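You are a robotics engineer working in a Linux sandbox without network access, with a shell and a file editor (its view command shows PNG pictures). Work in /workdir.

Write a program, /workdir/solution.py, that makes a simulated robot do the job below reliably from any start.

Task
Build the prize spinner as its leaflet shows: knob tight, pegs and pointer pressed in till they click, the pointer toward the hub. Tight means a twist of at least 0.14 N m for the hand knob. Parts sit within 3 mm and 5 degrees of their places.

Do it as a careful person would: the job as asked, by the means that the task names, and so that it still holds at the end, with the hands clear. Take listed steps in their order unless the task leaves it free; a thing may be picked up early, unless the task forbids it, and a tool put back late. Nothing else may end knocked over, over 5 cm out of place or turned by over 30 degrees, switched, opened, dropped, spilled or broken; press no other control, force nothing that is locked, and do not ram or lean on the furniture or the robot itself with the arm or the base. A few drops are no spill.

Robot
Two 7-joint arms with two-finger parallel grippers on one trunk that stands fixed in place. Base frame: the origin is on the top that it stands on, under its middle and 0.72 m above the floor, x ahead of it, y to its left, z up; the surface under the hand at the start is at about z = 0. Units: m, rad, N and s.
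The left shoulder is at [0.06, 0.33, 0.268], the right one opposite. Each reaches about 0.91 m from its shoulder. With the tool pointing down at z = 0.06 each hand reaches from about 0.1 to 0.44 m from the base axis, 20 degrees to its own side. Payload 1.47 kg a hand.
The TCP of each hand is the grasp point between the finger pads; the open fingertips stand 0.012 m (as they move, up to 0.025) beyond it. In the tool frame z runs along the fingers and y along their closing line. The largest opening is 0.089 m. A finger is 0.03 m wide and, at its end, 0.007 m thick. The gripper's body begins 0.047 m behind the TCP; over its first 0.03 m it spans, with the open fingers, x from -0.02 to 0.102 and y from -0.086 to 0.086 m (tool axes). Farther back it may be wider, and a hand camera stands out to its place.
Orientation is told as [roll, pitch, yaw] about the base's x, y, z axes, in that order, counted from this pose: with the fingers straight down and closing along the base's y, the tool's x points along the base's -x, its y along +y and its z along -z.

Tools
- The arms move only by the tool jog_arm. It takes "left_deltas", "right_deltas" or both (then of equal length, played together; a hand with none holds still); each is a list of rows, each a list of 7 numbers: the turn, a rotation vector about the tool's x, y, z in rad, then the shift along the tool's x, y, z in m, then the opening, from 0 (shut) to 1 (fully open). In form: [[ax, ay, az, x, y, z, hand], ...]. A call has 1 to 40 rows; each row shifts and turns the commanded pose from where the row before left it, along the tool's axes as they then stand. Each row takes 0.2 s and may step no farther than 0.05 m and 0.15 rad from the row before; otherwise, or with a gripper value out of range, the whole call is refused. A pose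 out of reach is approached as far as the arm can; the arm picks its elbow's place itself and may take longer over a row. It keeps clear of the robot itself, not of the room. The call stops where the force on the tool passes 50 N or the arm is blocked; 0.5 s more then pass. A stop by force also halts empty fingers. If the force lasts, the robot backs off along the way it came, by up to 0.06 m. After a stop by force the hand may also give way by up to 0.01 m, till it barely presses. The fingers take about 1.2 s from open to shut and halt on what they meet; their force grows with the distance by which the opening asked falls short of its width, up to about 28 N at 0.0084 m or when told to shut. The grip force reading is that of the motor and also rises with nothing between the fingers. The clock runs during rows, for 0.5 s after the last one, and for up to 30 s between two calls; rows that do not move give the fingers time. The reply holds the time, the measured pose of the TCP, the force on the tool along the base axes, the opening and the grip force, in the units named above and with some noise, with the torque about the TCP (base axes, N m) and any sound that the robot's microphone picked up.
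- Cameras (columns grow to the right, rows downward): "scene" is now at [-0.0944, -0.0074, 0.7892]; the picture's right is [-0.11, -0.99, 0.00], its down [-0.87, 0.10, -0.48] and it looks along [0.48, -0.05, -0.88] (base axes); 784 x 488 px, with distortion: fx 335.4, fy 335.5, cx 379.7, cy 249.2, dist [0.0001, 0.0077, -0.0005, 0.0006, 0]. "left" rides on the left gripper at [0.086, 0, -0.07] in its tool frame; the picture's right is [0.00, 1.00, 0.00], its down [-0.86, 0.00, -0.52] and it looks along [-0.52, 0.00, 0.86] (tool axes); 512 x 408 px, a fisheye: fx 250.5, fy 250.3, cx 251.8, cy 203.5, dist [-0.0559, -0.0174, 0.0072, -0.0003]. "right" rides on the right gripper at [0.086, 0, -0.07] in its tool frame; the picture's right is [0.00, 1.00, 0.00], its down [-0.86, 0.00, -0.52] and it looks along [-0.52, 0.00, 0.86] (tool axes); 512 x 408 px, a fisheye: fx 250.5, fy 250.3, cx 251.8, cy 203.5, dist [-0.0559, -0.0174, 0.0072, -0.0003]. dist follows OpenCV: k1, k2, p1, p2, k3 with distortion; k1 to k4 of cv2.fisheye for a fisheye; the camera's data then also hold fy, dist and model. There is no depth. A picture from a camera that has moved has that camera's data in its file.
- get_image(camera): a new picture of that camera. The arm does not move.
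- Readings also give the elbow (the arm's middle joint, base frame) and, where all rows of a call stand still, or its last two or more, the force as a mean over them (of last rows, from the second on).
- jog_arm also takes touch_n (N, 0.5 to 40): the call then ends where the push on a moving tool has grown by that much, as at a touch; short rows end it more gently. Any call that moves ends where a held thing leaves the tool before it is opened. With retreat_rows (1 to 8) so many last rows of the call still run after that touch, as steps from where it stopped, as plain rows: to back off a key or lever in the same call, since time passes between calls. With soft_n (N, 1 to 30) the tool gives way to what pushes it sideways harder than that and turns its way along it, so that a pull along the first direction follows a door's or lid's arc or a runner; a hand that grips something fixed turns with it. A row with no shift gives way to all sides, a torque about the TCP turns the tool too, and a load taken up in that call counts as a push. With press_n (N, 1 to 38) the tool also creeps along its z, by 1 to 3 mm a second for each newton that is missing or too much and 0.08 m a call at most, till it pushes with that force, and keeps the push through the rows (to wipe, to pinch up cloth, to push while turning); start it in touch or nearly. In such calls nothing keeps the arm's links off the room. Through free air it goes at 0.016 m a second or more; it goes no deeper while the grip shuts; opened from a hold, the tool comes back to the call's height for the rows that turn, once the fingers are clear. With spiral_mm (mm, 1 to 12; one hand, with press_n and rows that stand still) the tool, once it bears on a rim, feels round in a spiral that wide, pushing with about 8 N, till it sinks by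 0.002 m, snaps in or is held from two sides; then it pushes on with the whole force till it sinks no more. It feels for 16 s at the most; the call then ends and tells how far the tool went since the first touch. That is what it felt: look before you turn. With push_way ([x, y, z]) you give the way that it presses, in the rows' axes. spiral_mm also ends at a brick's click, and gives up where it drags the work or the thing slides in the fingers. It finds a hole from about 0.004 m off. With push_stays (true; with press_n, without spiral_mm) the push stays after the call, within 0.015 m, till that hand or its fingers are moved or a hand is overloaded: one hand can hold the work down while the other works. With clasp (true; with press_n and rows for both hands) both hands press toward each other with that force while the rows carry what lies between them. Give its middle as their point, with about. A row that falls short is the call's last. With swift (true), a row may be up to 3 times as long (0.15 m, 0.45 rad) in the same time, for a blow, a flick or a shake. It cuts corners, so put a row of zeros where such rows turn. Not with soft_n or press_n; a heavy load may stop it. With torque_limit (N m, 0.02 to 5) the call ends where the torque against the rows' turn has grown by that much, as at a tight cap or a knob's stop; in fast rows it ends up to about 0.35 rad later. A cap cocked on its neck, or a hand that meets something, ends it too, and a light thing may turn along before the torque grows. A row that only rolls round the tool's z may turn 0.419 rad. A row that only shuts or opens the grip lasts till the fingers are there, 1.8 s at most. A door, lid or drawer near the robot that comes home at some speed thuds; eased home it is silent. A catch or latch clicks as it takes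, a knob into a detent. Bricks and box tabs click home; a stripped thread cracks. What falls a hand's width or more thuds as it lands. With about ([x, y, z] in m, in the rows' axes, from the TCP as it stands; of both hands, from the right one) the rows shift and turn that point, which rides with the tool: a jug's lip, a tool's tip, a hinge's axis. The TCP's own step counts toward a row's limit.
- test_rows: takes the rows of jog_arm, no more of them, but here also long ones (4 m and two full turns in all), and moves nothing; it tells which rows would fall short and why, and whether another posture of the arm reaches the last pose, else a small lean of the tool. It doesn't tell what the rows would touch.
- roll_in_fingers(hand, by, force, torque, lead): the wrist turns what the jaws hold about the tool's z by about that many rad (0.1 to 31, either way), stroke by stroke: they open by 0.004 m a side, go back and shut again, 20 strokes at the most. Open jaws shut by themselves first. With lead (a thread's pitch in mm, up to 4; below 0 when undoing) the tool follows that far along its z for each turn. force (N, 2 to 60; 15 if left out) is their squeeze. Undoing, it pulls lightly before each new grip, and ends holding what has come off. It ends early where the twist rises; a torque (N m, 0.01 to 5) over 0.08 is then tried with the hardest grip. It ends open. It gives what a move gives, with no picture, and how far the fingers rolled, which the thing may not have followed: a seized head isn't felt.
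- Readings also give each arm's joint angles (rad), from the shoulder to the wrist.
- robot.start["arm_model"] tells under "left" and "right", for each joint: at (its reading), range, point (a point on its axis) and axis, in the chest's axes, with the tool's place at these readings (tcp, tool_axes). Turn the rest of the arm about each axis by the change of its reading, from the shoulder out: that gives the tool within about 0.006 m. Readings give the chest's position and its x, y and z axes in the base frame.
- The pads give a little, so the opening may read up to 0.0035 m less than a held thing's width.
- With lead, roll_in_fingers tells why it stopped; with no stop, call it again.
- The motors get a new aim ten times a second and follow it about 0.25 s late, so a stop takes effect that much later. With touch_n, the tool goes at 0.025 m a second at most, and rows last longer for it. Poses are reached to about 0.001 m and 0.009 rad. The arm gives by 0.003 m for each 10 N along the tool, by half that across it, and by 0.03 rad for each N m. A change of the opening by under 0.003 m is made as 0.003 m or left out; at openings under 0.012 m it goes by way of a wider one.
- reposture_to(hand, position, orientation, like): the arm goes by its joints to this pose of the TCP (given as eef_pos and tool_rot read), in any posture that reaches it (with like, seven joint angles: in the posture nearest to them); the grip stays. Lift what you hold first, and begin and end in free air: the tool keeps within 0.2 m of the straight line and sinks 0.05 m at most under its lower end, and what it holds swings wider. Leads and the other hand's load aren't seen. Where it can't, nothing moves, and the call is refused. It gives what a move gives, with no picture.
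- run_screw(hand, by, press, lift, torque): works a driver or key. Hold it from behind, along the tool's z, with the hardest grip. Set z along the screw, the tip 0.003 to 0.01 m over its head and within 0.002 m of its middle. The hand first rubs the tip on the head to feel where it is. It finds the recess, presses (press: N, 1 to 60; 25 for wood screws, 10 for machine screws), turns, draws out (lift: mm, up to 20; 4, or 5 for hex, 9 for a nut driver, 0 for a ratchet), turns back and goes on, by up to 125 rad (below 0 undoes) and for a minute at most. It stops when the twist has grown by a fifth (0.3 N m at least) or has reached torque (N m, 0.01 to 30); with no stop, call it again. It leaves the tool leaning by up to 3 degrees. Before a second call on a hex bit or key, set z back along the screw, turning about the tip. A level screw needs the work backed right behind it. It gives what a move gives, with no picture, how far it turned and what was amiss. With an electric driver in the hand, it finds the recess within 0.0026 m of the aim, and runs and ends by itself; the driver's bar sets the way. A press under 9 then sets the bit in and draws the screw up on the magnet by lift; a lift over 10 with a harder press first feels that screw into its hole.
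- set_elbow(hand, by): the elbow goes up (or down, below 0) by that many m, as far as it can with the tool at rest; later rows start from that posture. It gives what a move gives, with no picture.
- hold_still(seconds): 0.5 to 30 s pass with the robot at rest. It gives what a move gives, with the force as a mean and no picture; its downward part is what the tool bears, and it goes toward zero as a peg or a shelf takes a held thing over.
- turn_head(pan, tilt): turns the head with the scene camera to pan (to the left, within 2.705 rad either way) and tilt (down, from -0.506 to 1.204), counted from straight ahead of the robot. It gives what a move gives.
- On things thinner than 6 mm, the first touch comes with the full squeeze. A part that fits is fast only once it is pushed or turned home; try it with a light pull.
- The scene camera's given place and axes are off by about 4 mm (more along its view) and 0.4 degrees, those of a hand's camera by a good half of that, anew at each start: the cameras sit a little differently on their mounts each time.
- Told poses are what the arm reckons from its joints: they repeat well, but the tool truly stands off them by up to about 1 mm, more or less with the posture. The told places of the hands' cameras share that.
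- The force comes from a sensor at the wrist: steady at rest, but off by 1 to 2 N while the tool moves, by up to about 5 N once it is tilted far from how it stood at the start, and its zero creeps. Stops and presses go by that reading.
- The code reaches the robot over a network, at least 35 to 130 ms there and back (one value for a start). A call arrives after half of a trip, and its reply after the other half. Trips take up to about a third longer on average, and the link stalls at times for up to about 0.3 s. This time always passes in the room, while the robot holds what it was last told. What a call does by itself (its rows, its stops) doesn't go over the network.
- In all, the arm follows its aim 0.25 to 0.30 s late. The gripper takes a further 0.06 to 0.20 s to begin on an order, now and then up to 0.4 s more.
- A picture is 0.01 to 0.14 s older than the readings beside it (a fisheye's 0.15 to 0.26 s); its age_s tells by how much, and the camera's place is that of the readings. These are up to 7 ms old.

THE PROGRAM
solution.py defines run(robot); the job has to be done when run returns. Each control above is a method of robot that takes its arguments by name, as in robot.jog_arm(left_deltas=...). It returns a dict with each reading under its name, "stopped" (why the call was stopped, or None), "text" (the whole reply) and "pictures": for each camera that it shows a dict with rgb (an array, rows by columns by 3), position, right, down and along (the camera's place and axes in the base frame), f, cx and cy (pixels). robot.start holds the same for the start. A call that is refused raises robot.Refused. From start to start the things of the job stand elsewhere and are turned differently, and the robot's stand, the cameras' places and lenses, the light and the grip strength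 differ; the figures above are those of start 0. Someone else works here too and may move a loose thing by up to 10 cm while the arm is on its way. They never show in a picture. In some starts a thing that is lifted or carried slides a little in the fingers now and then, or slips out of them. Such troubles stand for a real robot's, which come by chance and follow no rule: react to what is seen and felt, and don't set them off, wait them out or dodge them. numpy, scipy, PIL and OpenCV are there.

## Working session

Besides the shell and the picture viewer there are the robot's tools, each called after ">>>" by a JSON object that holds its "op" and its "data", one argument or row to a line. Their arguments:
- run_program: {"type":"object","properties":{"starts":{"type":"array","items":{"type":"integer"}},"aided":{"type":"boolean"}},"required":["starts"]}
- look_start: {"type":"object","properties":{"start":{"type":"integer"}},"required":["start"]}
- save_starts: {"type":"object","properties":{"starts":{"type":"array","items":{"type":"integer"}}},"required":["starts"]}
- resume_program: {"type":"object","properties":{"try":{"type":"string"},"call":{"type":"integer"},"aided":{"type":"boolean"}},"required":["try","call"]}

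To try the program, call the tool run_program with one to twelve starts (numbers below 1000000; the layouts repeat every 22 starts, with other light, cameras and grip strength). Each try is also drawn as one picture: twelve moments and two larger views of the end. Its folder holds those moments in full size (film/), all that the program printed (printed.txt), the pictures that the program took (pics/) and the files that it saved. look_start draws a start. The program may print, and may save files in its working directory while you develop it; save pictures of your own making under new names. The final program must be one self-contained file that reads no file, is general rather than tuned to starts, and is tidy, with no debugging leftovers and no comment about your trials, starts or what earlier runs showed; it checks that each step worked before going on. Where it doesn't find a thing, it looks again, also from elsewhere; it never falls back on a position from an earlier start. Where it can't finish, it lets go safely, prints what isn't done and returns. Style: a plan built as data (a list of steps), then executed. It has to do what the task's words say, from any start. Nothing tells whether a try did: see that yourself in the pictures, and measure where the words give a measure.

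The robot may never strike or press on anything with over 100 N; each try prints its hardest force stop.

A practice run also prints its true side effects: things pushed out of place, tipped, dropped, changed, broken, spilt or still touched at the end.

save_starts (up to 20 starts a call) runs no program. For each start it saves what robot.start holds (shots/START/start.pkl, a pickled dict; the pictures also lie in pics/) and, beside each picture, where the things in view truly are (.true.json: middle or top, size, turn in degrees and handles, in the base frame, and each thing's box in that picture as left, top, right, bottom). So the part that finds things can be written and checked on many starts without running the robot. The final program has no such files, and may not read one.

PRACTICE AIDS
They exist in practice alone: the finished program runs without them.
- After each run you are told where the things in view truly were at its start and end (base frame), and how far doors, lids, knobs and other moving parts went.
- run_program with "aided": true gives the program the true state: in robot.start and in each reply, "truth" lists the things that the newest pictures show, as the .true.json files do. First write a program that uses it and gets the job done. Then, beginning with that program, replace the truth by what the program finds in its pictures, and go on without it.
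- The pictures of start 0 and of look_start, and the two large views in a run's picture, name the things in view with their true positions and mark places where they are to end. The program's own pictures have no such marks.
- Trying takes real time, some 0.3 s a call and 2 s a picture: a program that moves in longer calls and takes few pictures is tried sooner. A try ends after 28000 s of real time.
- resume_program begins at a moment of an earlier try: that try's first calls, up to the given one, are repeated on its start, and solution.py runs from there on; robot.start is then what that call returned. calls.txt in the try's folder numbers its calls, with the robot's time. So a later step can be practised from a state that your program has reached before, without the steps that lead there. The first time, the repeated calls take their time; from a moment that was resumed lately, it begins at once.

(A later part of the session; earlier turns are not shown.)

View /workdir/runs/093_start1091/film.png

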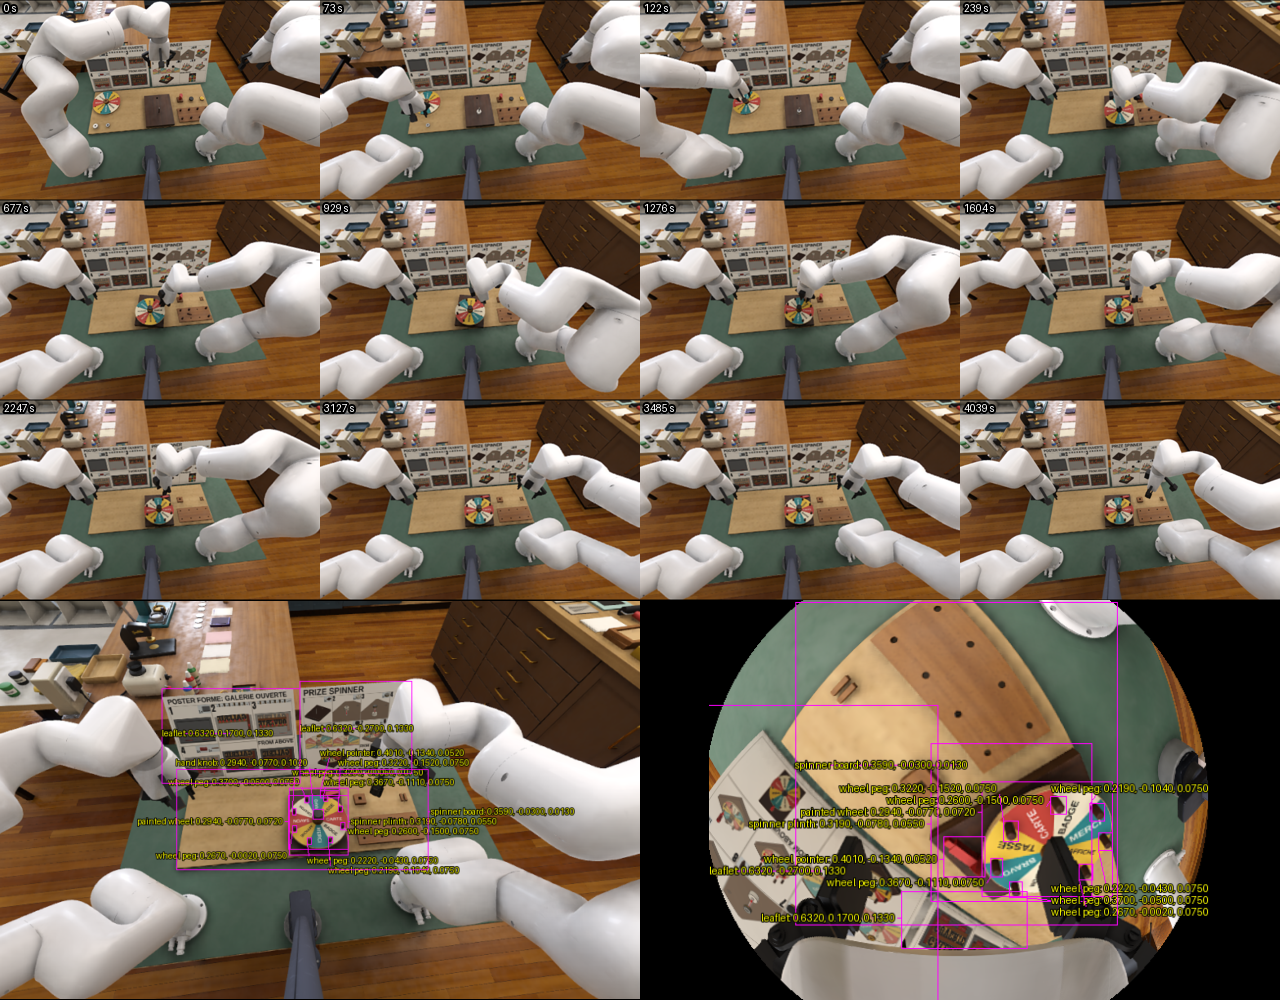

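```bash
cd /workdir && cat src/e_work.py | sed -n 1,470p
```

```text
# ------------------------------------------------------------------ the work

SEATS = {"collar": 0.0, "bearing": 0.014, "wheel": 0.023, "washer": 0.050, "knob": 0.055}    # over the deck
AXLE_SHOULDER, AXLE_TIP = 0.0548, 0.062
AXLE = Shape([Prism(circle(3.85, 16), 0, 54.8, 1.5)])
LEAN = 0.2              # lets a hand work close to its shoulder
STATION = -1.5 * SECTOR     # where on the wheel, seen from the axle, the pegs are pressed in
ROCKING = 0.04          # the wheel tips by this angle under a peg that is pressed in
NUDGE = [1 * MM, 1 * MM, 0, 0, 0, 0]
TURNING = [0, 0, 0, 0, 0, 0.05]
SPINNING = [3 * MM, 3 * MM, 0.1 * MM, 0.002, 0.002, 0.1]
PLAY = {WHEEL: [2 * MM, 2 * MM, 0, 0.01, 0.01, 0.03], KNOB: [2 * MM, 0, 0, 0, 0, 0]}    # in the fingers
OTHER_WIDTHS = {TOPPLED[PEG]: [0.03], TOPPLED[POINTER]: [0.016, 0.027, 0.033]}
FLANK = 0.2             # the turn that lays a flank of the pointer's head flat on a pad
HOLE = Shape([], [trace(circle(3.5, 24), 0)])
BESIDE_SOCKET = SOCKET - 0.02 * Y      # where the held pointer's tenon shows against the plain deck
DECK_CORNER = SOCKET - 0.06 * Y        # where it is well clear of the wheel
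SOCKET_RIM = Shape([], [PLINTH.shape.marks])
TENON = Shape([Prism(rectangle(-5, 5, -5, 5), 0, 12.5, 1.5), Prism(rectangle(-7.8, 7.8, -7.8, 7.8), 12.5, 30, 2)],
              plain=POINTER.shape.solids[:2])
TENON_EDGE = np.array([5 * MM, 0, 0])  # the middle of its end's edge on the camera's side
PEG_LENGTH, PEG_DEPTH, TENON_DEPTH = 0.030, 0.008, 0.012
FAR_LIMIT = 0.52        # the hands stay short of this, as the leaflets lean back from here
CROSS_REACH = 0.2       # how far a hand reaches over to the other's side
PEG_TILT = 0.26         # a tilted peg dips into its hole from farther off
RIM_DEPTH = 3.0 * MM    # how far the rocking wheel's rim sinks under a peg
HOLDING = 0.36          # a peg stays put in the fingers up to this share of their squeeze
RECLINE, BOW = 1.05, 0.55   # how far a hand that rights a toppled part may lean from its camera and toward it
BOARD_MIDDLE = np.array([0.065, 0.05, 0])   # in the plinth's axes
BENCHES = {"left": Pose(np.array([0.035, 0.125, 0])).spun(math.pi / 2),     # free places in the board's axes,
           "right": Pose(np.array([0.06, -0.335, 0])).spun(-math.pi / 2)}   # turned toward their hand's side
TIGHT = 0.18            # N m, with a margin over what is asked


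class Workshop:
    """What is known about the kit, and the skills that build it."""

    def __init__(self, robot):
        self.hands = {side: Hand(robot, side) for side in ("left", "right")}
        self.board = None
        self.plinth = None
        self.loose_wheel = None     # its pose while it waits on the board
        self.wheel = None           # its pose, once it is on the axle
        self.stack = []             # the parts on the axle
        self.pegged = set()         # the holes that hold a peg
        self.proud = None           # the hole whose peg has not clicked yet
        self.pointer = None         # its pose, once it is in the socket
        self.sighted = {}           # where loose parts were last seen
        self.height_error = 0.0     # by how much the wheel seems too high
        self.peg_offsets = []       # how far beside its hole's seen place each peg went in
        self.failed_grasps = 0
        self.slid = np.zeros(3)     # how far the spinner has been slid out of the way

    # ---- looking

    def seat(self, part):
        return self.plinth.shifted(UP * SEATS[part.name])

    def peg_seat(self, hole):
        return self.wheel @ Pose(HOLES[hole] - UP * PEG_DEPTH)

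    def built(self):
        """The shapes and poses of what has been fitted so far."""
        return ([(part.shape, self.wheel if part is WHEEL else self.seat(part)) for part in self.stack]
                + [(PEG.shape, self.peg_seat(hole)) for hole in self.pegged])

    def solids(self):
        """The shapes and poses of all that a loose part may lie on or against."""
        waiting = [] if BEARING in self.stack else [(WHEEL.shape, self.loose_wheel)]
        return [(FURNITURE, self.board), (PLINTH.shape, self.plinth), *waiting, *self.built()]

    def tops(self):
        """The heights of the spinner's faces that a loose part may have come to rest on."""
        return [self.plinth.at[2]] + ([self.wheel.place(WHEEL.eye)[2]] if self.wheel else [])

    def bears(self, point, overhang):
        """Whether there is a floor at point for a loose part that may reach so far over its edge."""
        x, y, _ = self.plinth.inverse().place(point)
        off_plinth = max(-0.09 - x, x - 0.14, abs(y) - 0.09)
        off_wheel = math.hypot(x, y) - 0.095 if self.wheel else math.inf
        if point[2] > DECK + 0.015:
            return off_wheel < overhang
        if point[2] > RACK_TOP + 0.005:
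            return off_plinth < overhang and off_wheel > -overhang
        if point[2] < BOARD / 2 and FURNITURE.holds(self.board.inverse().place(point), -5 * MM):
            return False
        return off_plinth > -overhang and point[0] < FAR_LIMIT + overhang

    def rests(self, part):
        return [*part.rests, *self.tops()] if part.small else part.rests

    def loose(self, view, part, middle, reach, rests=None):
        """The poses of the loose parts of this kind within reach of middle."""
        eye = view.camera.at
        seated = np.reshape([self.peg_seat(hole).place(PEG.middle) - eye for hole in self.pegged], (-1, 3))

        def possible(point):
            in_line = np.linalg.norm(np.cross(seated, unit(point + UP * 0.01 - eye)), axis=1) < 0.7 * PEG.width
            if not part.small:
                return point[0] < FAR_LIMIT
            return self.bears(point, part.fallen * part.height / 3) and not in_line.any()

        blinds = self.solids() if part.fallen else self.built()
        return find(view, part, middle, reach, blinds, rests or self.rests(part), possible)

    def spot(self, view, part, middle, reach, wary):
        """Pairs of a kind and a pose for such loose parts; toppled ones are looked for when wary."""
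        standing = self.loose(view, part, middle, reach)
        fallen = []
        if wary and part in TOPPLED:
            taken = [pose.place(part.middle) for pose in standing]
            fallen = [pose for pose in self.loose(view, TOPPLED[part], middle, reach)
                      if all(view.between(pose.place(part.middle), other) > 0.07 for other in taken)]
        found = [(part, pose) for pose in standing] + [(TOPPLED[part], pose) for pose in fallen[:3]]
        return sorted(found, key=lambda pair: self.in_peg_rack(*pair))

    def in_peg_rack(self, kind, pose):
        return kind is PEG and np.linalg.norm(level(self.board.place(RACK_HOLES) - pose.at), axis=1).min() < 0.008

    def lookout(self, hand, target, twist, height=0.2, lean=None):
        """A pose from which the hand's camera looks down on target."""
        yaw = hand.outward(target) + twist
        at = level(target) + 0.03 * heading(yaw) + UP * height
        at[0] = np.clip(at[0], 0.27, FAR_LIMIT - 0.12)
        cramped = np.linalg.norm(level(at - hand.shoulder)) < 0.24
        return Pose(at, downward(yaw, LEAN * cramped * math.cos(twist) if lean is None else lean))

    def overlook(self, hand):
        """Goes to where the hand's camera sees the whole spinner."""
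        hand.travel(self.lookout(hand, self.plinth.at, 0.7, 0.21), None if hand.load else FULL_WIDTH)

    def views(self, hand, around):
        """Yields a view of around, and then views of all the hand's side of the board."""
        for twist in (0.6, 2.4):
            for target in (around, *(np.array([0.33, y * hand.sign, 0.0]) for y in (0.37, 0.2, 0.03))):
                hand.travel(self.lookout(hand, target, twist), FULL_WIDTH)
                yield hand.look()

    def locate(self, hand, part, around):
        for view in self.views(hand, around):
            for pose in self.loose(view, part, view.camera.at, 0.22):
                return pose
        raise Trouble(f"the {part.name} is nowhere to be seen")

    def places(self, hand, part):
        """Yields where a loose part seems to be: the places noted earlier, then those that new views show."""
        noted, lost = self.sighted.setdefault(part, []), hand.lost_at is not None
        around = hand.lost_at if lost else np.array([0.32, 0.28 * hand.sign, 0.0])
        while noted:
            yield noted.pop(0)
        for number, view in enumerate(self.views(hand, around)):
            # A peg that was lost is sought before another is taken from the rack.
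            noted += [pose.at + level(pose.axes @ part.middle)
                      for kind, pose in self.spot(view, part, view.camera.at, 0.22, lost)
                      if hand.sign * pose.at[1] > -CROSS_REACH
                      and not (lost and number < 3 and self.in_peg_rack(kind, pose))]
            while noted:
                yield noted.pop(0)
        hand.lost_at = around

    def calibrate(self, hand, wheel):
        """Learns how the hand's camera sits, from four views of the wheel."""
        views = []
        for twist, lean in ((0.7, 0.3), (0.7, -0.2), (2.0, 0.0), (1.35, 0.0)):
            hand.travel(self.lookout(hand, wheel.at, twist, max(0.165, wheel.at[2] + 0.12), lean), FULL_WIDTH)
            views.append(hand.look())
        mount, wheel, miss = fit_mount(views, WHEEL.shape, wheel)
        print("  calibrate", hand.side, mount[:3] / MM, np.degrees(mount[3:]), wheel.at / MM, np.degrees(wheel.tilt), miss)  #dbg
        if miss > 0.6 or np.linalg.norm(mount[:3]) > 0.01:
            raise Trouble("the views of the wheel do not agree")
        hand.mount = mount
        return wheel

    def track_wheel(self, view, held):
        """Sights the wheel on its axle: about where it was, or else moved with all that it carries."""
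        def blinds(wheel):
            moved = wheel @ self.wheel.inverse()
            return held + [(shape, moved @ pose) for shape, pose in self.built() if shape is not WHEEL.shape]

        def sight(place):
            guess = Pose(place, self.wheel.axes)
            guess = guess.spun(wheel_turn(view, guess, blinds(guess)))
            return clearest(fit([view], WHEEL.shape, guess.spun(angle), SPINNING, 5, blinds(guess))
                            for angle in (0, -0.04, 0.04))

        near = sight(self.wheel.at)
        if near.support >= 0.8:
            return near
        others = [sight(pose.at) for pose in standing_guesses(view, WHEEL, self.wheel.at, 0.13)]
        return clearest([near, *(other for other in others if has_colours(view, WHEEL, other.pose, held))])

    def follow(self, hand, view):
        """Updates where the spinner stands from a view; tells by how much it had moved."""
        before, held = self.plinth, hand.shown_load(view)
        if self.wheel:
            sighting = self.track_wheel(view, held)
            found = [sighting.pose]  #dbg
            if sighting.support <= 0.6:
                raise Trouble("the wheel is not to be seen on the axle")
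            self.wheel = Pose(level(sighting.pose.at) + UP * self.wheel.at[2]).spun(sighting.pose.yaw)
            self.plinth = Pose(level(self.wheel.at) + UP * before.at[2], before.axes)
        else:
            sighting = fit([view], PLINTH.shape, before, ON_BOARD, 5, held + self.built())
            found = [sighting.pose] if sighting.support > 0.55 else find(view, PLINTH, before.at, 0.13, held, [DECK])
            if not found:
                raise Trouble("the plinth is not to be seen")
            # A view in which the loose wheel hides the plinth tells only whether that has been moved.
            hidden = BEARING in self.stack and (held or sighting.support < 0.85)
            if not hidden or np.linalg.norm(level(found[0].at - before.at)) > 6 * MM:
                plinth = Pose(found[0].at).spun(found[0].yaw)
                self.plinth = fit([view], AXLE, plinth, [0.5 * MM, 0.5 * MM, 0, 0, 0, 0], 2, held + self.built()).pose
        print("   follow", found[0].at / MM, "yaw %.2f tilt %.2f sup %.2f" % (np.degrees(found[0].yaw), np.degrees(found[0].tilt), sighting.support), sighting.count)  #dbg
        return np.linalg.norm(level(self.plinth.at - before.at))

    def survey(self, hand):
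        """Sees afresh where the spinner stands, which holes hold a peg, and whether the pointer is in its socket."""
        self.overlook(hand)
        view = hand.look()
        self.follow(hand, view)
        if self.wheel:
            held = hand.shown_load(view)
            self.plinth = clearest(fit([view], PLINTH.shape, self.plinth.spun(angle), TURNING, 5, held + self.built())
                                   for angle in np.radians(np.arange(-45, 46, 3))).pose
            blinds = held + [(part.shape, self.seat(part)) for part in self.stack if part is not WHEEL]
            for hole in range(len(HOLES)):
                empty = fit([view], HOLE, Pose(self.wheel.place(HOLES[hole])), NUDGE, 2, blinds).support
                taken = fit([view], PEG.shape, self.peg_seat(hole), NUDGE, 2, blinds).support
                print("   survey", hole, hole in self.pegged, "%.2f %.2f" % (empty, taken))  #dbg
                if empty > 0.8 and taken < 0.5:
                    self.pegged.discard(hole)
                elif taken > 0.8 and empty < 0.8 and hole not in self.pegged:
                    self.pegged.add(hole)
                    self.proud = hole
            self.proud = self.proud if self.proud in self.pegged else None
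            print("   plinth yaw %.2f" % np.degrees(self.plinth.yaw))  #dbg
        if self.pointer:
            seat = self.plinth @ Pose(SOCKET - UP * TENON_DEPTH)
            blinds = [(PLINTH.shape, self.plinth), *self.built()]
            sighting = fit([view], POINTER.shape, seat, np.add(NUDGE, TURNING), 3, blinds)
            print("  pointer", (sighting.pose.at - self.pointer.at) / MM, sighting.support, sighting.count)  #dbg
            self.pointer, hand.lost_at = (sighting.pose, None) if sighting.support > 0.5 else (None, seat.at)

    def check_hold(self, hand, view, lifted=True):
        """Updates how the held part sits in the fingers."""
        part, hold = hand.load.part, hand.load.hold
        before = view.tool @ hold.shifted(Y * (np.median(hand.middles or [0.0]) - hold.at[1]))
        spread = np.array(PLAY.get(part, [2 * MM, 0, 0, 0, 0.02, 0]))
        sighting = clearest(fit([view], part.shape, before, spread, reach) for reach in (3, 8))
        # A part that has slid down in the fingers shows as if it had come toward the camera.
        toward_camera = (sighting.pose.place(part.eye) - before.place(part.eye)) @ view.tool.axes[:, 0]
        if lifted and (toward_camera > (1.3 if part is PEG else 0.7) * MM or sighting.support < 0.5):
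            print("   slid?", toward_camera / MM, sighting.support)  #dbg
            spread[[0, 2]] = 0.3 * MM, 5 * MM
            slid = clearest(fit([view], part.shape, before.shifted(UP * -drop * MM), spread, 5) for drop in (2, 5, 8))
            sighting = slid if slid.support > sighting.support - 0.1 else sighting
        change = before.inverse() @ sighting.pose  #dbg
        print("   hold", part.name, (sighting.pose.at - before.at) @ view.tool.axes / MM, np.degrees(turn_vector(change.axes)), "sup %.2f" % sighting.support, sighting.count, "tw %.2f" % (toward_camera / MM))  #dbg
        if sighting.support > 0.4:
            hand.load.hold = view.tool.inverse() @ sighting.pose
        elif lifted:
            raise Trouble(f"the {part.name} does not sit right in the fingers")

    # ---- picking up and putting back

    def grasps(self, hand, part, pose):
        """The tool's poses and openings for taking the part at pose, the handiest first."""
        cramped = np.linalg.norm(level(pose.at - hand.shoulder)) < 0.23
        twists = (0.6, 2.7, 0.95, 3.05, 2.35, 3.4) if cramped else (0.6, 1.65, 2.7, 0.95, 2.0, 3.05, 1.3, 2.35, 3.4)
        leans = [math.copysign(LEAN, math.cos(twist)) if cramped else LEAN * (part is PEG) for twist in twists]
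        attitudes = [(hand.outward(pose.at) + twist, lean) for twist, lean in zip(twists, leans)]
        if part is POINTER:
            attitudes = [(pose.yaw + math.pi + FLANK, 0.0), (pose.yaw + math.pi - FLANK, 0.0)]
        elif part is WASHER and abs(pose.at[2] - RAILS) < 3 * MM:
            attitudes.insert(0, (self.plinth.yaw + math.pi, 0.0))
        for aside, margin in ((0, 0.026), (0, 0.01), (0.007, 0.01), (-0.007, 0.01)):
            for yaw, lean in attitudes:
                axes = downward(yaw, lean)
                dip = FINGER_WIDTH / 2 * abs(math.sin(lean))
                height = max(part.grip_height, min(part.grip_height, MM) + dip) + 5 * MM
                at = UP * height - axes[:, 2] * (FINGERTIP - 5 * MM) + aside * heading(yaw)
                yield Pose(pose.at, swing(UP, pose.axes[:, 2])) @ Pose(at, axes), part.width + margin

    def toppled_grasps(self, hand, part, pose):
        """The tool's poses and openings that bring the fingertips to a toppled part's waist, the handiest first."""
        bench, plumb = self.bench(hand), abs(pose.axes[2, 2]) > 0.9
        way = bench.yaw if plumb else bearing(pose.axes[:, 2])
        waist, across = pose.place(UP * part.grip_height), heading(way + math.pi / 2)
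        reach = (pose.place(part.shape.rims) - waist) @ across
        waist, span = waist + across * (reach.min() + reach.max()) / 2, np.ptp(reach)
        laid_out = np.linalg.norm(level(waist - bench.at)) < 0.03 and abs(wrap(way - bench.yaw)) < 0.35
        if laid_out and pose.tilt > RECLINE / 2 and not part.flat:
            yield Pose(waist, downward(way, RECLINE)) @ Pose(np.array([FINGER_WIDTH / 2, 0, -FINGERTIP])), span + 0.016
        choices = [(waist, way + angle, aside, span + (0.01 if aside else 0.016))
                   for angle in np.radians(np.arange(180, -180, -30 if plumb else -180))
                   for aside in (0, 0.009, -0.009)]
        if part is TOPPLED[PEG] and not plumb:
            choices += [(pose.place(UP * PEG_LENGTH / 2), way + quarter, aside, PEG_LENGTH + 0.012)
                        for quarter in (math.pi / 2, -math.pi / 2) for aside in (0, 0.011, -0.011)]
        for point, yaw, aside, opening in choices:
            if abs(wrap(yaw - hand.outward(point))) > 0.5:
                yield Pose(point + UP * FINGERTIP + aside * heading(yaw), downward(yaw)), opening

    def choose_grasp(self, hand, part, pose, obstacles):
        """The handiest grasp that the hand comes down to freely, if any; after a failed grasp, the next one."""
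        def is_free(tool, opening, things):
            points = tool.place(hand_points(opening))
            return (points @ [1, 0, -0.25]).max() < FAR_LIMIT and not any(
                shape.hides(place.inverse().place(points), place.inverse().place(pose.at + UP * 10), 2 * MM).any()
                for shape, place in things)

        grasps = (self.toppled_grasps if part.fallen else self.grasps)(hand, part, pose)
        free = [grasp for grasp in grasps if is_free(*grasp, obstacles)]
        free = [grasp for grasp in free if is_free(*grasp, [(FURNITURE, self.board.shifted(UP * -3 * MM))])] or free
        print("   grasp: %d free" % len(free), self.failed_grasps)  #dbg
        return free[self.failed_grasps % len(free)] if free else None

    def neighbours(self, view, part, pose):
        """The shapes and poses of the loose things around a part.

        What shows in the part's very place is the part itself, unless it is much taller.
        """
        middle, own = pose.place(part.middle), 0.01 + part.fallen * part.height / 3
        return [(other.shape, there) for other in (PEG, POINTER, KNOB, COLLAR, BEARING)
                for there in self.loose(view, other, middle, 0.07)
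                if np.linalg.norm(level(there.at - middle)) > own or other.height > part.height + 0.03]

    def hover(self, hand, part, pose, neighbours):
        """Goes over the part with a grasp that is free, and gives that; else it tries to make room."""
        choice = self.choose_grasp(hand, part, pose, [(PLINTH.shape, self.plinth), *self.built(), *neighbours])
        if choice:
            grasp, opening = choice
            jut = pose.place(part.shape.rims)[:, 2].max() - pose.place(UP * part.grip_height)[2]
            return grasp if hand.alight(grasp.shifted(UP * (jut + 0.02)), opening) else None
        beside = self.wheel and self.plinth.inverse().place(pose.at)[1] < -0.09
        if beside and not self.stands_aside() and self.choose_grasp(hand, part, pose, neighbours):
            self.slide_spinner(hand, 0.06 * self.plinth.axes[:, 1])
        return None

    def measure(self, far, near, part, pose):
        """The pose of a part as two views show it, given its pose in the far one; None if they disagree."""
        if part is WHEEL:
            sighting = fit([far, near], part.shape, pose, FREE if pose.tilt > 0.03 else ON_BOARD, 5)
            print("   wheel", sighting.pose.at / MM, np.degrees(sighting.pose.tilt), sighting.support)  #dbg
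            return sighting.pose if sighting.support > 0.75 else None
        second = self.loose(near, part, pose.at + level(pose.axes @ part.middle), 0.02)
        if part.fallen:
            return measure_toppled([far, near], part, [pose, (second or [pose])[0]], self.solids())
        if second:
            foot = crossing([far, near], [pose.place(part.eye), second[0].place(part.eye)]) - part.eye
            print("   foot", foot / MM)  #dbg
            rests = self.rests(part)
            misses = abs(np.array(rests) + self.height_error - foot[2])
            misses[0] -= 2 * MM
            second = self.loose(near, part, foot, 0.008, [rests[misses.argmin()]]) if misses.min() < 6 * MM else []
        return Pose(second[0].at).spun(second[0].yaw) if second else None

    def approach(self, hand, part, place):
        """Measures a sighted part from two sides and stops over it; gives its kind, pose and grasp if it is there."""
        hand.travel(self.lookout(hand, place, 1.5, 0.18), part.width + 0.026)
        far = hand.look()
        for kind in [part, TOPPLED[part]] if part in TOPPLED else [part]:
            for pose in self.loose(far, kind, place, 0.025)[:1 + kind.fallen]:
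                neighbours = self.neighbours(far, kind, pose)
                pose = self.hover(hand, kind, pose, neighbours) and self.measure(far, hand.look(), kind, pose)
                grasp = pose and self.hover(hand, kind, pose, neighbours)
                if grasp:
                    on_board = not kind.fallen and pose.at[2] < self.tops()[0] - MM
                    return kind, pose.shifted(UP * self.height_error * on_board), grasp
        return None

    def reach_down(self, hand, part, grasp):
        """Goes down to the grasp, and around a toppled part as much deeper as it can; tells whether it got there."""
        if not part.fallen:
            return hand.feel_to(grasp, 6) or hand.tool.at[2] < grasp.at[2] + 1.5 * MM
        if not hand.feel_to(grasp.shifted(UP * -9 * MM), 3):
            hand.ease(1 * MM)
        return hand.tool.at[2] < grasp.at[2]

    def take(self, hand, part, pose, grasp):
        """Grips the part and lifts it; tells whether the hand has it."""
        opening = hand.opening
        if self.reach_down(hand, part, grasp):
            hand.tare()
            hand.grip(0.0)
            print("  gripped", hand.width, (hand.tool.at - grasp.at) / MM)  #dbg
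            if any(-4 * MM < hand.width - width < 2.5 * MM for width in (part.width, *OTHER_WIDTHS.get(part, ()))):
                view = hand.look()
                pose = pose.spun(wrap(tool_yaw(view.tool) - pose.yaw) * (part.round and not part.fallen))
                hold = view.tool.inverse() @ pose
                hand.load, hand.lost_at = Load(part, hold.shifted(-Y * hold.place(part.middle)[1]), pose), None
                print("   centred by", hold.at[1] / MM)  #dbg
                if not part.fallen and part not in (PEG, POINTER):
                    self.check_hold(hand, view, lifted=False)
                # What seems to lie about, or to stand on the wheel, may be something fixed.
                if part.small and (part.fallen or pose.at[2] > self.tops()[0] + 0.01) and hand.tug(5 * MM):
                    hand.release()
                    self.survey(hand)
        if not hand.load:
            hand.grip(opening)
        hand.rise()
        return bool(hand.load)

    def fetch(self, hand, part):
        """Takes up a loose part as it stands or lies."""
        for place in self.places(hand, part):
            try:
                found = self.approach(hand, part, place)
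                if found and self.take(hand, *found):
                    return
            finally:
                self.failed_grasps = 0 if hand.load else self.failed_grasps + 1
        raise Trouble(f"no {part.name} could be found and picked up")

    def bench(self, hand):
        return self.board @ BENCHES[hand.side]

    def lay_out(self, hand):
        """Sets a toppled part on the bench: upright if the wrist can right it, else so that a next grasp can."""
        part, hold, bench = hand.load.part, hand.load.hold, self.bench(hand)
        lean = np.clip(math.atan2(hold.axes[0, 2], -hold.axes[2, 2]), -BOW, RECLINE)
        home = part.resting(bench.at, downward(bench.yaw + math.pi * (lean < 0), lean) @ hold.axes)
        reclined = hand.tool.tilt < math.pi - RECLINE / 2
        if home.tilt > (1.1 if part.flat else 0.05) and not reclined:
            axes = turn(UP * (bench.yaw - bearing(hand.carried.axes[:, 2]))) @ hand.carried.axes
            within_reach = 0.6 < hand.twist(hand.holding_at(Pose(bench.at, axes))) < 5.6
            home = part.resting(bench.at, axes if within_reach else turn(UP * math.pi) @ axes)
        print("   lay out: lean %.2f tilt %.2f" % (lean, home.tilt), reclined)  #dbg
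        hand.load.home = home
        self.put_back(hand)

    def pick(self, hand, part):
        """Takes up a loose part, unless the hand holds it already.  One that has toppled is stood up first."""
        for _ in range(7):
            if not hand.load:
                self.fetch(hand, part)
            if hand.load.part is part:
                return
            self.lay_out(hand)
            hand.lost_at = self.bench(hand).at
            self.sighted[part] = [hand.lost_at]
        raise Trouble(f"the {part.name} does not stay upright")

    def put_back(self, hand):
        """Sets down what the hand holds at its home, and clears the hand away."""
        if hand.load:
            part, home = hand.load.part, hand.load.home
            hand.travel(hand.holding_at(home.shifted(UP * 0.025)))
            if is_racked(part, home.shifted(UP * -self.height_error)):
                mouth = home.shifted(UP * (TENON_DEPTH if part is POINTER else PEG_DEPTH))
                if hand.feel_to(hand.holding_at(mouth.shifted(UP * 2 * MM)), 2.5):
                    hand.tap_in(mouth, 3 * MM)
            depth = (6 if part.fallen else 2) * MM
            hand.feel_to(hand.aim.shifted(UP * (home.at[2] - hand.carried.at[2] - depth)), 2.5)
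            print("   put back", (hand.carried.at - home.at) / MM, hand.stopped)  #dbg
            hand.release(0.006)
        hand.rise()

    def stands_aside(self):
        return np.linalg.norm(self.slid) > 0.01

    def slide_spinner(self, hand, by):
        """Slides the whole spinner over the board, holding it by the wheel's hub."""
        self.survey(hand)
        hub = Pose(self.wheel.at + UP * (WHEEL.grip_height + 2 * MM + FINGERTIP), downward(self.plinth.yaw + 2.4))
        hand.travel(hub.shifted(UP * 0.04), WHEEL.width + 0.02)
        if not hand.feel_to(hub, 5):
            raise Trouble("the fingers met the knob")
        hand.grip(0.0)
```

```bash
cd /workdir && cat src/e_work.py | sed -n 470,916p; cat src/f_plan.py
```

```text
        hand.grip(0.0)
        hand.feel_to(hub.shifted(by), 25)
        print("  slide", hand.stopped, (hand.tool.at - hub.at) / MM, hand.force, hand.width)  #dbg
        hand.ease()
        hand.grip(WHEEL.width + 0.02)
        moved = level(hand.tool.at - hub.at)
        self.wheel, self.plinth, self.slid = self.wheel.shifted(moved), self.plinth.shifted(moved), self.slid + moved
        self.survey(hand)

    def park(self, hand):
        hand.travel(self.lookout(hand, np.array([0.3, 0.28 * hand.sign, 0.0]), 0.7, 0.22))

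    def withdraw(self, hand):
        """Lowers what the hand still holds onto whatever is below it, lets go and clears the hand away."""
        if hand.load:
            hand.feel_to(hand.aim.shifted(UP * -hand.carried.at[2]), 2.5)
            hand.release(0.006)
        self.park(hand)

    # ---- the steps

    def prepare_left(self, hand):
        self.loose_wheel = self.calibrate(hand, self.locate(hand, WHEEL, np.array([0.35, 0.25, 0.0])))
        self.sighted[WHEEL] = [self.loose_wheel.at]

    def find_plinth(self, hand):
        self.plinth = self.locate(hand, PLINTH, np.array([0.31, -0.04, 0.0]))
        self.board = Pose(level(self.plinth.place(BOARD_MIDDLE)) + UP * BOARD).spun(self.plinth.yaw)

    def prepare_right(self, hand):
        self.park(self.hands["left"])
        wheel = self.calibrate(hand, self.wheel)
        self.wheel = Pose(wheel.at).spun(wheel.yaw)
        self.plinth = Pose(wheel.at - UP * SEATS["wheel"], self.plinth.axes)
        self.height_error = self.plinth.at[2] - DECK

    def over_axle(self, hand, height):
        """The held part's pose on the axle's line, at that height over the deck."""
        upright = Pose(self.plinth.at + UP * height)
        if hand.load.part is WHEEL:
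            pose = upright.spun(self.plinth.yaw)
            if 0.6 < hand.twist(hand.holding_at(pose)) < 3.5:
                return pose
        return upright.spun(hand.outward(upright.at) + 1.35 - tool_yaw(hand.holding_at(upright)))

    def line_up(self, hand):
        """Brings the held part just over the axle's tip."""
        aside = (Y * 0.13 + UP * 0.04) * (hand.load.part is WHEEL)      # lets the camera see past the wheel
        for _ in range(3):
            hand.travel(hand.holding_at(self.over_axle(hand, AXLE_TIP + 0.015)).shifted(aside))
            view = hand.look()
            self.check_hold(hand, view)
            if self.follow(hand, view) < 5 * MM:
                break
        hand.travel(hand.holding_at(self.over_axle(hand, AXLE_TIP + 0.015)))
        hand.move(hand.holding_at(self.over_axle(hand, AXLE_TIP + 2 * MM)), 0.01)

    def stack_up(self, hand, part, put_on):
        """Brings a part to the axle and puts it on.  One that slips out over the axle is sought there first."""
        self.pick(hand, part)
        load = hand.load
        try:
            self.line_up(hand)
            put_on(hand, part)
        finally:
            pose = hand.tool @ load.hold
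            if not hand.load and np.linalg.norm(level(pose.at - self.plinth.at)) < 8 * MM:
                self.stack.append(part)
                if part is WHEEL:
                    self.wheel = self.seat(WHEEL).spun(pose.yaw - self.plinth.yaw)

    def unstack(self, hand, part):
        """Notes that a part is not on the axle after all."""
        self.stack.remove(part)
        hand.lost_at = self.plinth.at
        if part is WHEEL:
            self.wheel = None
        raise Trouble(f"the {part.name} is not in its place")

    def slide_down(self, hand, part):
        """Guides the held part down the axle to its seat, and lets go."""
        if not (hand.feel_to(hand.holding_at(self.over_axle(hand, AXLE_SHOULDER + 2 * MM)), 4)
                and hand.tap_in(self.over_axle(hand, AXLE_SHOULDER), 3 * MM)):
            hand.move(hand.tool.shifted(UP * 0.012))
            raise Trouble(f"the {part.name} did not slide onto the axle")
        seat = self.seat(part).at[2] + 1.5 * MM
        for _ in range(4):
            hand.feel_to(hand.aim.shifted(UP * (seat - hand.carried.at[2])), 4)
            print("  lowered to", (hand.carried.at - self.plinth.at) / MM, hand.force)  #dbg
            if hand.carried.at[2] < seat + 2.5 * MM:
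                break
        hand.ease()
        hand.release()

    def thread(self, hand, part):
        """Puts a ring or the wheel on the axle."""
        if part not in self.stack:
            self.stack_up(hand, part, self.slide_down)
        self.check_seated(hand, part)

    def looks_seated(self, hand, part):
        """Whether a new view shows the part on its seat; clearly so, if it got there by slipping."""
        view = hand.look()
        try:
            self.follow(hand, view)
        except Trouble:
            return False
        if part is WHEEL:
            sighting = fit([view], part.shape, self.wheel, FREE)
        else:
            blinds = [(PLINTH.shape, self.plinth)]
            sighting = fit([view], part.shape, self.seat(part), [0.2 * MM, 0.2 * MM, 3 * MM, 0, 0, 0], 3, blinds)
        print("  seated", part.name, (sighting.pose.at - self.seat(part).at) / MM, sighting.support)  #dbg
        clear = sighting.support > (0.35 if hand.lost_at is None else 0.48)
        return clear and sighting.pose.at[2] < self.seat(part).at[2] + 3 * MM

    def check_seated(self, hand, part):
        """Makes sure that the part is on its seat, looking at it aslant from up to three sides."""
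        for twist in (1.35, 0.6, 2.3):
            over = level(self.plinth.at) + UP * (CLEAR_HEIGHT + FINGERTIP)
            hand.rise()
            hand.travel(Pose(over, downward(hand.outward(over) + twist)))
            if self.looks_seated(hand, part):
                hand.lost_at = None
                return
        self.unstack(hand, part)

    def start_thread(self, hand, part):
        """Turns the held knob onto the thread until it holds against a light pull, and lets go."""
        hand.tare()
        if hand.feel_to(hand.aim.shifted(UP * -0.008), 2.5):
            raise Trouble(f"the {part.name} missed the axle")
        print("  knob touch", (hand.carried.at - self.plinth.at) / MM, hand.force)  #dbg
        hand.jog([hand.aim.spun(-0.1 * n) for n in range(1, 8)], press_n=4)
        print("  knob start", (hand.carried.at - self.plinth.at) / MM, hand.force, hand.torque)  #dbg
        if not hand.tug(4 * MM):
            self.put_back(hand)
            raise Trouble(f"the {part.name} has not caught the thread")
        hand.release(0.008)

    def screw_on(self, hand, part):
        """Starts the knob on the thread and turns it tight."""
        if part not in self.stack:
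            self.stack_up(hand, part, self.start_thread)
        on_axle = level(self.plinth.at)
        for _ in range(6):
            height = min(hand.tool.at[2], self.seat(part).at[2] + 0.006 + part.grip_height + FINGERTIP)
            hand.travel(Pose(on_axle + UP * height, downward(hand.outward(on_axle) + 0.8)), part.width + 0.008)
            if hand.lost_at is not None:
                hand.grip(0.0)
                if abs(hand.width - part.width) > 4 * MM:
                    self.unstack(hand, part)
            hand.roll(by=25, force=15, torque=0.2, lead=1.0)
            print("  rolled", (hand.tool.at - self.plinth.at) / MM, hand.stopped, hand.force, hand.twist(hand.tool))  #dbg
            if hand.stopped:
                break
        hand.grip(0.0)
        idle = hand.torque[2]
        for _ in range(8):
            hand.jog([hand.aim.spun(-0.01)])
            twist = hand.torque[2] - idle
            print("  twist", twist, np.degrees(tool_yaw(hand.tool)), idle)  #dbg
            if twist > TIGHT:
                break
        hand.ease()
        hand.grip(part.width + 0.012)
        if twist <= TIGHT:
            raise Trouble("the knob is not tight yet")
        self.check_seated(hand, part)

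    def hole_bearing(self, hole):
        """How far the hole lies anticlockwise from the station."""
        return wrap(self.wheel.yaw + bearing(HOLES[hole]) - self.plinth.yaw - STATION)

    def empty_holes(self):
        return [hole for hole in range(len(HOLES)) if hole not in self.pegged]

    def station_hole(self):
        return min(self.empty_holes(), key=lambda hole: abs(self.hole_bearing(hole)))

    def over_hole(self, hand, point, tilt=ROCKING):
        """The tool's pose that holds the peg's end at point, its top tilted outward, with the camera outside."""
        outward = bearing(point - self.wheel.at)
        upright = Pose(point).spun(outward + math.pi - tool_yaw(hand.holding_at(Pose(point))))
        return hand.holding_at(Pose(point, turn(tilt * np.cross(UP, heading(outward))) @ upright.axes))

    def aim_peg(self, hand):
        """Holds the peg over the next hole and sees both in one picture; gives the hole and its mouth."""
        for _ in range(3):
            if abs(self.hole_bearing(self.station_hole())) > 0.6 * SECTOR:
                self.put_back(hand)
                raise Trouble("the wheel has spun on")
            mouth = self.wheel.place(HOLES[self.station_hole()])
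            hand.travel(self.over_hole(hand, mouth + UP * 0.023))
            view = hand.look()
            self.check_hold(hand, view)
            self.follow(hand, view)
            hole = self.station_hole()
            rim = fit([view], HOLE, Pose(self.wheel.place(HOLES[hole])), NUDGE, 3, hand.shown_load(view))
            print("   rim", (rim.pose.at - self.wheel.place(HOLES[hole])) @ view.tool.axes / MM, "sup %.2f" % rim.support, rim.count)  #dbg
            if rim.support > 0.7 and rim.count >= 14 and np.linalg.norm(rim.pose.at - mouth) < 0.012:
                return hole, rim.pose.at
        raise Trouble("the next hole is not to be seen")

    def enter_hole(self, hand, mouth, misses):
        """Slides the tilted peg across the hole, rights it and pushes lightly; tells whether it sank in."""
        outward = unit(level(mouth - self.wheel.at))
        along = np.cross(UP, outward)
        side, radial, _ = sunflower(misses)
        target = mouth + along * (side + sum(self.peg_offsets) / (len(self.peg_offsets) + 0.5)) + outward * radial / 2

        def pose(tilt, out, height):
            return self.over_hole(hand, target + (outward * out + UP * height) * MM, tilt)

        hand.move(pose(PEG_TILT, -1.5, 3), 0.01)
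        hand.tare()
        hand.jog([pose(PEG_TILT, -1.5, height) for height in (1.5, 0, -1.2)])
        offset = (hand.carried.at - mouth) @ along
        hand.jog([pose(PEG_TILT, out, -2) for out in (-1.5, -0.9, -0.3, 0.3, 0.9, 0.9)]
                 + [pose(*row) for row in np.linspace([PEG_TILT, 0.9, -2], [ROCKING, 0.2, -3.6], 6)[1:]])
        print("  try %d aim %.2f at %.2f out %.2f F %.1f" % (misses, (target - mouth) @ along / MM, offset / MM, (hand.carried.at - mouth) @ outward / MM, hand.pressure))  #dbg
        depths, forces = [mouth[2] - hand.carried.at[2]], [hand.pressure]
        firm, softness = max(2.5, forces[0]), 0.0
        steps = hand.push(hand.load.hold.at, target + outward * 0.2 * MM, 1 * MM)
        while firm < 5 and forces[-1] < min(firm + 4.5, 8) and depths[-1] < RIM_DEPTH + PEG_DEPTH:
            depths.append(mouth[2] - next(steps))
            forces.append(max(hand.pressure, forces[-1]))
            if forces[-1] > firm + 2:
                softness = (depths[-1] - np.interp(firm, forces, depths)) / (forces[-1] - firm)
                if softness < 0.08 * MM:
                    break
        print("   slope %.2f" % (softness / MM))  #dbg
        if softness > 0.18 * MM or hand.clicked:
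            self.peg_offsets.append(offset)
            return True
        slid = np.interp(firm, forces, depths) - RIM_DEPTH - 0.08 * MM * (firm - 2.5)
        if abs(slid) > 0.8 * MM:
            print("   slid", slid / MM)  #dbg
            hand.load.hold = hand.load.hold.nudged(np.r_[UP * 0.7 * slid, 0, 0, 0])
        return firm >= 5 and hand.tug(depths[-1] + 4 * MM)

    def wedge_peg(self, hand, mouth, wrings):
        """Pushes the peg on, through its click to the bottom of the hole, as hard as the fingers can hold it."""
        line = mouth - 0.5 * MM * unit(level(mouth - self.wheel.at))
        for height in hand.push(hand.load.hold.at, line, 1.4 * MM):
            if hand.pressure > HOLDING * hand.squeeze:
                if hand.clicked:
                    return
                hand.wring()
                wrings -= 1
            if not (wrings or hand.clicked) or height < mouth[2] - RIM_DEPTH - PEG_DEPTH - MM:
                return

    def set_peg(self, hand):
        """Leaves the held peg standing fast in the next hole, between the loosened fingers."""
        for misses in range(16):
            if hand.load.hold.at[2] < FINGERTIP + PEG.grip_height - 4 * MM:
                self.put_back(hand)
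                self.pick(hand, PEG)
            hole, mouth = self.aim_peg(hand)
            if self.enter_hole(hand, mouth, misses):
                self.wedge_peg(hand, mouth, 3)
                if hand.clicked:
                    break
                if hand.tug(0.011):
                    self.wedge_peg(hand, mouth, 1)
                    break
            else:
                hand.ease(0.01)
        else:
            raise Trouble("the peg does not find its hole")
        self.pegged.add(hole)
        self.proud = None if hand.clicked else hole
        felt, seen = (bearing(point - self.wheel.at) for point in (hand.carried.at, self.peg_seat(hole).at))
        self.wheel = self.wheel.spun(wrap(felt - seen))
        hand.ease(2.5 * MM)
        hand.release(1.5 * MM)

    def press_home(self, hand, part, seat, proud):
        """Presses with the shut fingers on the top of a part that stands proud of its seat, until it clicks."""
        top = seat.at + UP * (part.height + proud)
        over = Pose(top + UP * (FINGERTIP + 8 * MM), downward(tool_yaw(hand.tool)))
        hand.grip(hand.width + 0.01)
        hand.move(hand.aim.shifted(UP * max(0.0, over.at[2] + 4 * MM - hand.aim.at[2])), 0.01)
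        hand.travel(over, 0.0)
        hand.grip(0.0)
        hand.move(over.shifted(UP * -7 * MM))
        hand.tare()
        for height in hand.push(UP * FINGERTIP, top, 1.6 * MM):
            if hand.clicked or hand.pressure > 28 or hand.drag > 7 or height < top[2] - 0.014:
                break
        home = hand.clicked or (hand.pressure > 28 and hand.drag < 7 and height < top[2] - proud + 1 * MM)
        hand.ease(0.012)
        if not home:
            raise Trouble(f"the {part.name} did not click")

    def fit_peg(self, hand, part, number):
        """Presses a peg into the next hole until it clicks."""
        while len(self.pegged) < number or self.proud is not None:
            if self.proud is None:
                if not hand.load and hand.lost_at is None:
                    self.turn_wheel(hand)
                self.pick(hand, PEG)
                self.set_peg(hand)
            else:
                self.press_home(hand, part, self.peg_seat(self.proud), 6 * MM)
                self.proud = None

    def check_pegs(self, hand):
        """Makes sure that every hole holds a peg."""
        self.survey(hand)
        self.fit_peg(hand, PEG, len(HOLES))
        self.turn_wheel(hand)

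    def turn_wheel(self, hand):
        """Turns the wheel by its pegs until an empty hole is at the station, or else until it stands as at first."""
        for _ in range(10):
            if self.empty_holes():
                angle = min((SECTOR / 2 - self.hole_bearing(hole)) % (2 * math.pi) - SECTOR / 2
                            for hole in self.empty_holes())
            else:
                angle = wrap(self.plinth.yaw - self.wheel.yaw)
            if abs(angle) < (SECTOR / 2 if self.empty_holes() else 0.05):
                return
            angle = np.clip(angle, -SECTOR, 1.25 * SECTOR)
            hole = min(self.pegged, key=lambda hole: abs(self.hole_bearing(hole) + angle / 2 - SECTOR / 2))
            self.straddle(hand, hole)
            self.crank(hand, angle)
            self.follow(hand, hand.look())
        raise Trouble("the wheel does not stay where it is turned")

    def straddle(self, hand, hole):
        """Takes a seated peg loosely between the fingers."""
        def around_peg():
            seat = self.peg_seat(hole).at
            axes = downward(bearing(seat - self.wheel.at) + math.pi)
            return Pose(seat + UP * (PEG.grip_height + 2 * MM + FINGERTIP), axes)

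        astray = hand.tool.place(UP * FINGERTIP) - around_peg().place(UP * FINGERTIP)
        if np.linalg.norm(level(astray)) > 6 * MM or astray[2] > 4 * MM:
            for _ in range(3):
                over = around_peg().shifted(UP * 0.024)
                hand.travel(over, PEG.width + 0.02)
                self.follow(hand, hand.look())
                if np.linalg.norm(level(around_peg().at - over.at)) < 3 * MM:
                    break
            if not hand.feel_to(around_peg(), 4):
                raise Trouble("the fingers met the peg")
            hand.grip(PEG.width + 1.5 * MM)

    def crank(self, hand, angle):
        """Turns the wheel by the peg that stands loosely between the fingers."""
        axle = Pose(self.wheel.at)
        arm = axle.inverse() @ hand.aim
        count = max(1, math.ceil(abs(angle) / 0.07))
        shares = 0.5 - 0.5 * np.cos(np.linspace(0, math.pi, count + 1)[1:])
        hand.jog([axle.spun(angle * share) @ arm for share in shares])
        self.wheel = self.wheel.spun(angle)
        hand.grip(PEG.width + 0.014)
        hand.rise()

    def gauge_pointer(self, hand):
        """Learns how the held pointer hangs in the fingers, by a touch on the deck's corner and a look."""
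        over = Pose(DECK_CORNER + UP * 0.075)
        hand.travel(hand.holding_at(self.plinth @ over))
        self.follow(hand, hand.look())
        hand.travel(hand.holding_at(self.plinth @ over))
        hand.move(hand.aim.shifted(UP * -0.05), 0.02)
        if hand.feel_to(hand.aim.shifted(UP * -0.035), 2.5):
            raise Trouble("the pointer did not meet the deck")
        print("  gauge", (hand.carried.at[2] - self.plinth.at[2]) / MM)  #dbg
        hand.load.hold = hand.tool.inverse() @ hand.carried.shifted(UP * (self.plinth.at[2] - hand.carried.at[2]))
        hand.ease(0.025)
        self.check_pointer_hold(hand, hand.look())

    def check_pointer_hold(self, hand, view):
        """Updates where the held pointer's tenon is.  The pointer counts as askew only if it clearly looks so."""
        def find_pointer(foot, pitches, spread):
            guesses = [Pose(foot, turn(pitch * view.tool.axes[:, 1]) @ before.spun(angle).axes)
                       for angle in (0, -FLANK, FLANK) for pitch in pitches]
            return clearest(fit([view], POINTER.shape, guess, spread, 3) for guess in guesses)

        before = view.tool @ hand.load.hold
        shifts = np.outer(np.arange(25, -25, -0.5) * MM, unit(level(view.tool.axes[:, 0])))
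        redness = colours(view, before.place(TENON_EDGE) + shifts)[:, 1]
        shift = shifts[np.cumsum(redness - np.percentile(redness, [10, 90]).mean()).argmin()]   # to where red begins
        upright = find_pointer(before.at, [0], [1 * MM, 1 * MM, 0, 0.005, 0.005, 0.05])
        askew = find_pointer(before.at + shift, np.arange(-7, 8) * 0.05, [0.5 * MM, 1 * MM, 0, 0.01, 0.03, 0.05])
        tenon = fit([view], TENON, (askew if askew.support > upright.support + 0.08 else upright).pose, NUDGE, 3)
        change = before.inverse() @ tenon.pose  #dbg
        print("   hold pointer", change.at / MM, np.degrees(turn_vector(change.axes)), "sup %.2f %.2f | %.2f shift %.1f" % (upright.support, askew.support, tenon.support, shift @ before.axes[:, 0] / MM))  #dbg
        if tenon.support < 0.45:
            raise Trouble("the pointer does not sit right in the fingers")
        hand.load.hold = view.tool.inverse() @ tenon.pose

    def set_pointer(self, hand):
        """Leaves the held pointer standing in its socket."""
        self.gauge_pointer(hand)
        hand.move(hand.holding_at(self.plinth @ Pose(BESIDE_SOCKET + UP * 0.025)), 0.02)
        view = hand.look()
        self.check_pointer_hold(hand, view)
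        blinds = self.built() + hand.shown_load(view)
        plinth = fit([view], PLINTH.shape, self.plinth, np.add(NUDGE, TURNING), 8, blinds).pose
        socket = fit([view], SOCKET_RIM, plinth, NUDGE, 3, blinds)
        print("  socket", socket.pose.at / MM, np.degrees(socket.pose.yaw), socket.support, socket.count)  #dbg
        if socket.support < 0.6:
            raise Trouble("the socket is not to be seen")
        mouth = socket.pose @ Pose(SOCKET)
        hand.move(hand.holding_at(mouth.shifted(UP * 0.015)), 0.01)
        if not hand.feel_to(hand.holding_at(mouth.shifted(UP * 3 * MM)), 4) or not hand.tap_in(mouth, 3 * MM):
            raise Trouble("the pointer missed its socket")
        for height in hand.push(hand.load.hold.at, hand.carried.at, 1.6 * MM):
            if hand.pressure > 5 or height < mouth.at[2] - TENON_DEPTH - 5 * MM:
                break
        if height > mouth.at[2] - TENON_DEPTH / 2:
            hand.ease(0.012)
            raise Trouble("the pointer sticks in its socket")
        self.pointer = mouth.shifted(UP * -TENON_DEPTH)
        hand.ease()
        hand.release(2 * MM)

    def fit_pointer(self, hand, part):
        """Presses the pointer into its socket, its tip toward the hub."""
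        if not self.pointer:
            self.pick(hand, part)
            self.set_pointer(hand)
        self.press_home(hand, part, self.pointer, 2 * MM)

    def slide_back(self, hand):
        """Brings the spinner back to its place if it was slid out of the way."""
        if self.stands_aside():
            self.slide_spinner(hand, -self.slid)

    def inspect(self, hand):
        """Looks the finished spinner over."""
        self.survey(hand)
        if self.empty_holes() or not self.pointer:
            raise Trouble("a peg or the pointer is not to be seen in its place")

    def recover(self, hand):
        """Frees the hand after a trouble and looks at the spinner again."""
        if not hand.load and hand.opening < 0.06:
            hand.grip(hand.width + 0.008)
        self.sighted.clear()
        hand.rise()
        if self.plinth and hand.mount.any():
            self.survey(hand)


# ------------------------------------------------------------------ the plan

@dataclass
class Step:
    name: str
    side: str
    skill: object
    details: tuple = ()
    attempts: int = 8


PLAN = [
    Step("set up the left camera", "left", Workshop.prepare_left),
    Step("find the plinth", "left", Workshop.find_plinth),
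    Step("put the collar on the axle", "left", Workshop.thread, (COLLAR,)),
    Step("put the bearing on the axle", "left", Workshop.thread, (BEARING,)),
    Step("put the wheel on the axle", "left", Workshop.thread, (WHEEL,)),
    Step("set up the right camera", "right", Workshop.prepare_right),
    Step("put the washer on the axle", "right", Workshop.thread, (WASHER,)),
    Step("screw the knob tight", "right", Workshop.screw_on, (KNOB,)),
    *[step for number in range(1, len(HOLES) + 1) for step in (
        Step(f"press in peg {number}", "right", Workshop.fit_peg, (PEG, number)),
        Step(f"turn the wheel on after peg {number}", "right", Workshop.turn_wheel))],
    Step("have the spinner in its place", "right", Workshop.slide_back),
    Step("check the pegs", "right", Workshop.check_pegs),
    Step("press in the pointer", "right", Workshop.fit_pointer, (POINTER,)),
    Step("leave the spinner in its place", "right", Workshop.slide_back),
    Step("look the spinner over", "right", Workshop.inspect),
    Step("clear the hand away", "right", Workshop.park),
]


def attempt(name, skill, shop, hand, *details):
    """Runs a skill; tells whether it worked."""
    try:
        skill(shop, hand, *details)
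    except (Trouble, hand.robot.Refused) as trouble:
        print(f"{name}: {trouble}")
        return False
    return True


def carry_out(step, shop):
    hand = shop.hands[step.side]
    for number in range(step.attempts):
        if attempt(step.name, step.skill, shop, hand, *step.details):
            return True
        if number % 3 == 2:
            attempt("put back for a new grip", Workshop.put_back, shop, hand)
        attempt("look again", Workshop.recover, shop, hand)
    attempt("put back", Workshop.put_back, shop, hand)
    attempt("let go", Workshop.withdraw, shop, hand)
    return False


def run(robot):
    robot = Spy(robot)  #dbg
    shop = Workshop(robot)
    first = load_state(shop)  #dbg
    for number, step in enumerate(PLAN):
        if number < first: continue  #dbg
        dump_state(shop, number, robot)  #dbg
        if number >= STOP: return  #dbg
        print("== %s (call %d, look %d, t %.0f)" % (step.name, robot.calls, robot.n, robot.last["t"]))  #dbg
        if not carry_out(step, shop):
            print("Not done: " + "; ".join(left.name for left in PLAN[number:]))
            return
    print("The spinner is built.")
```

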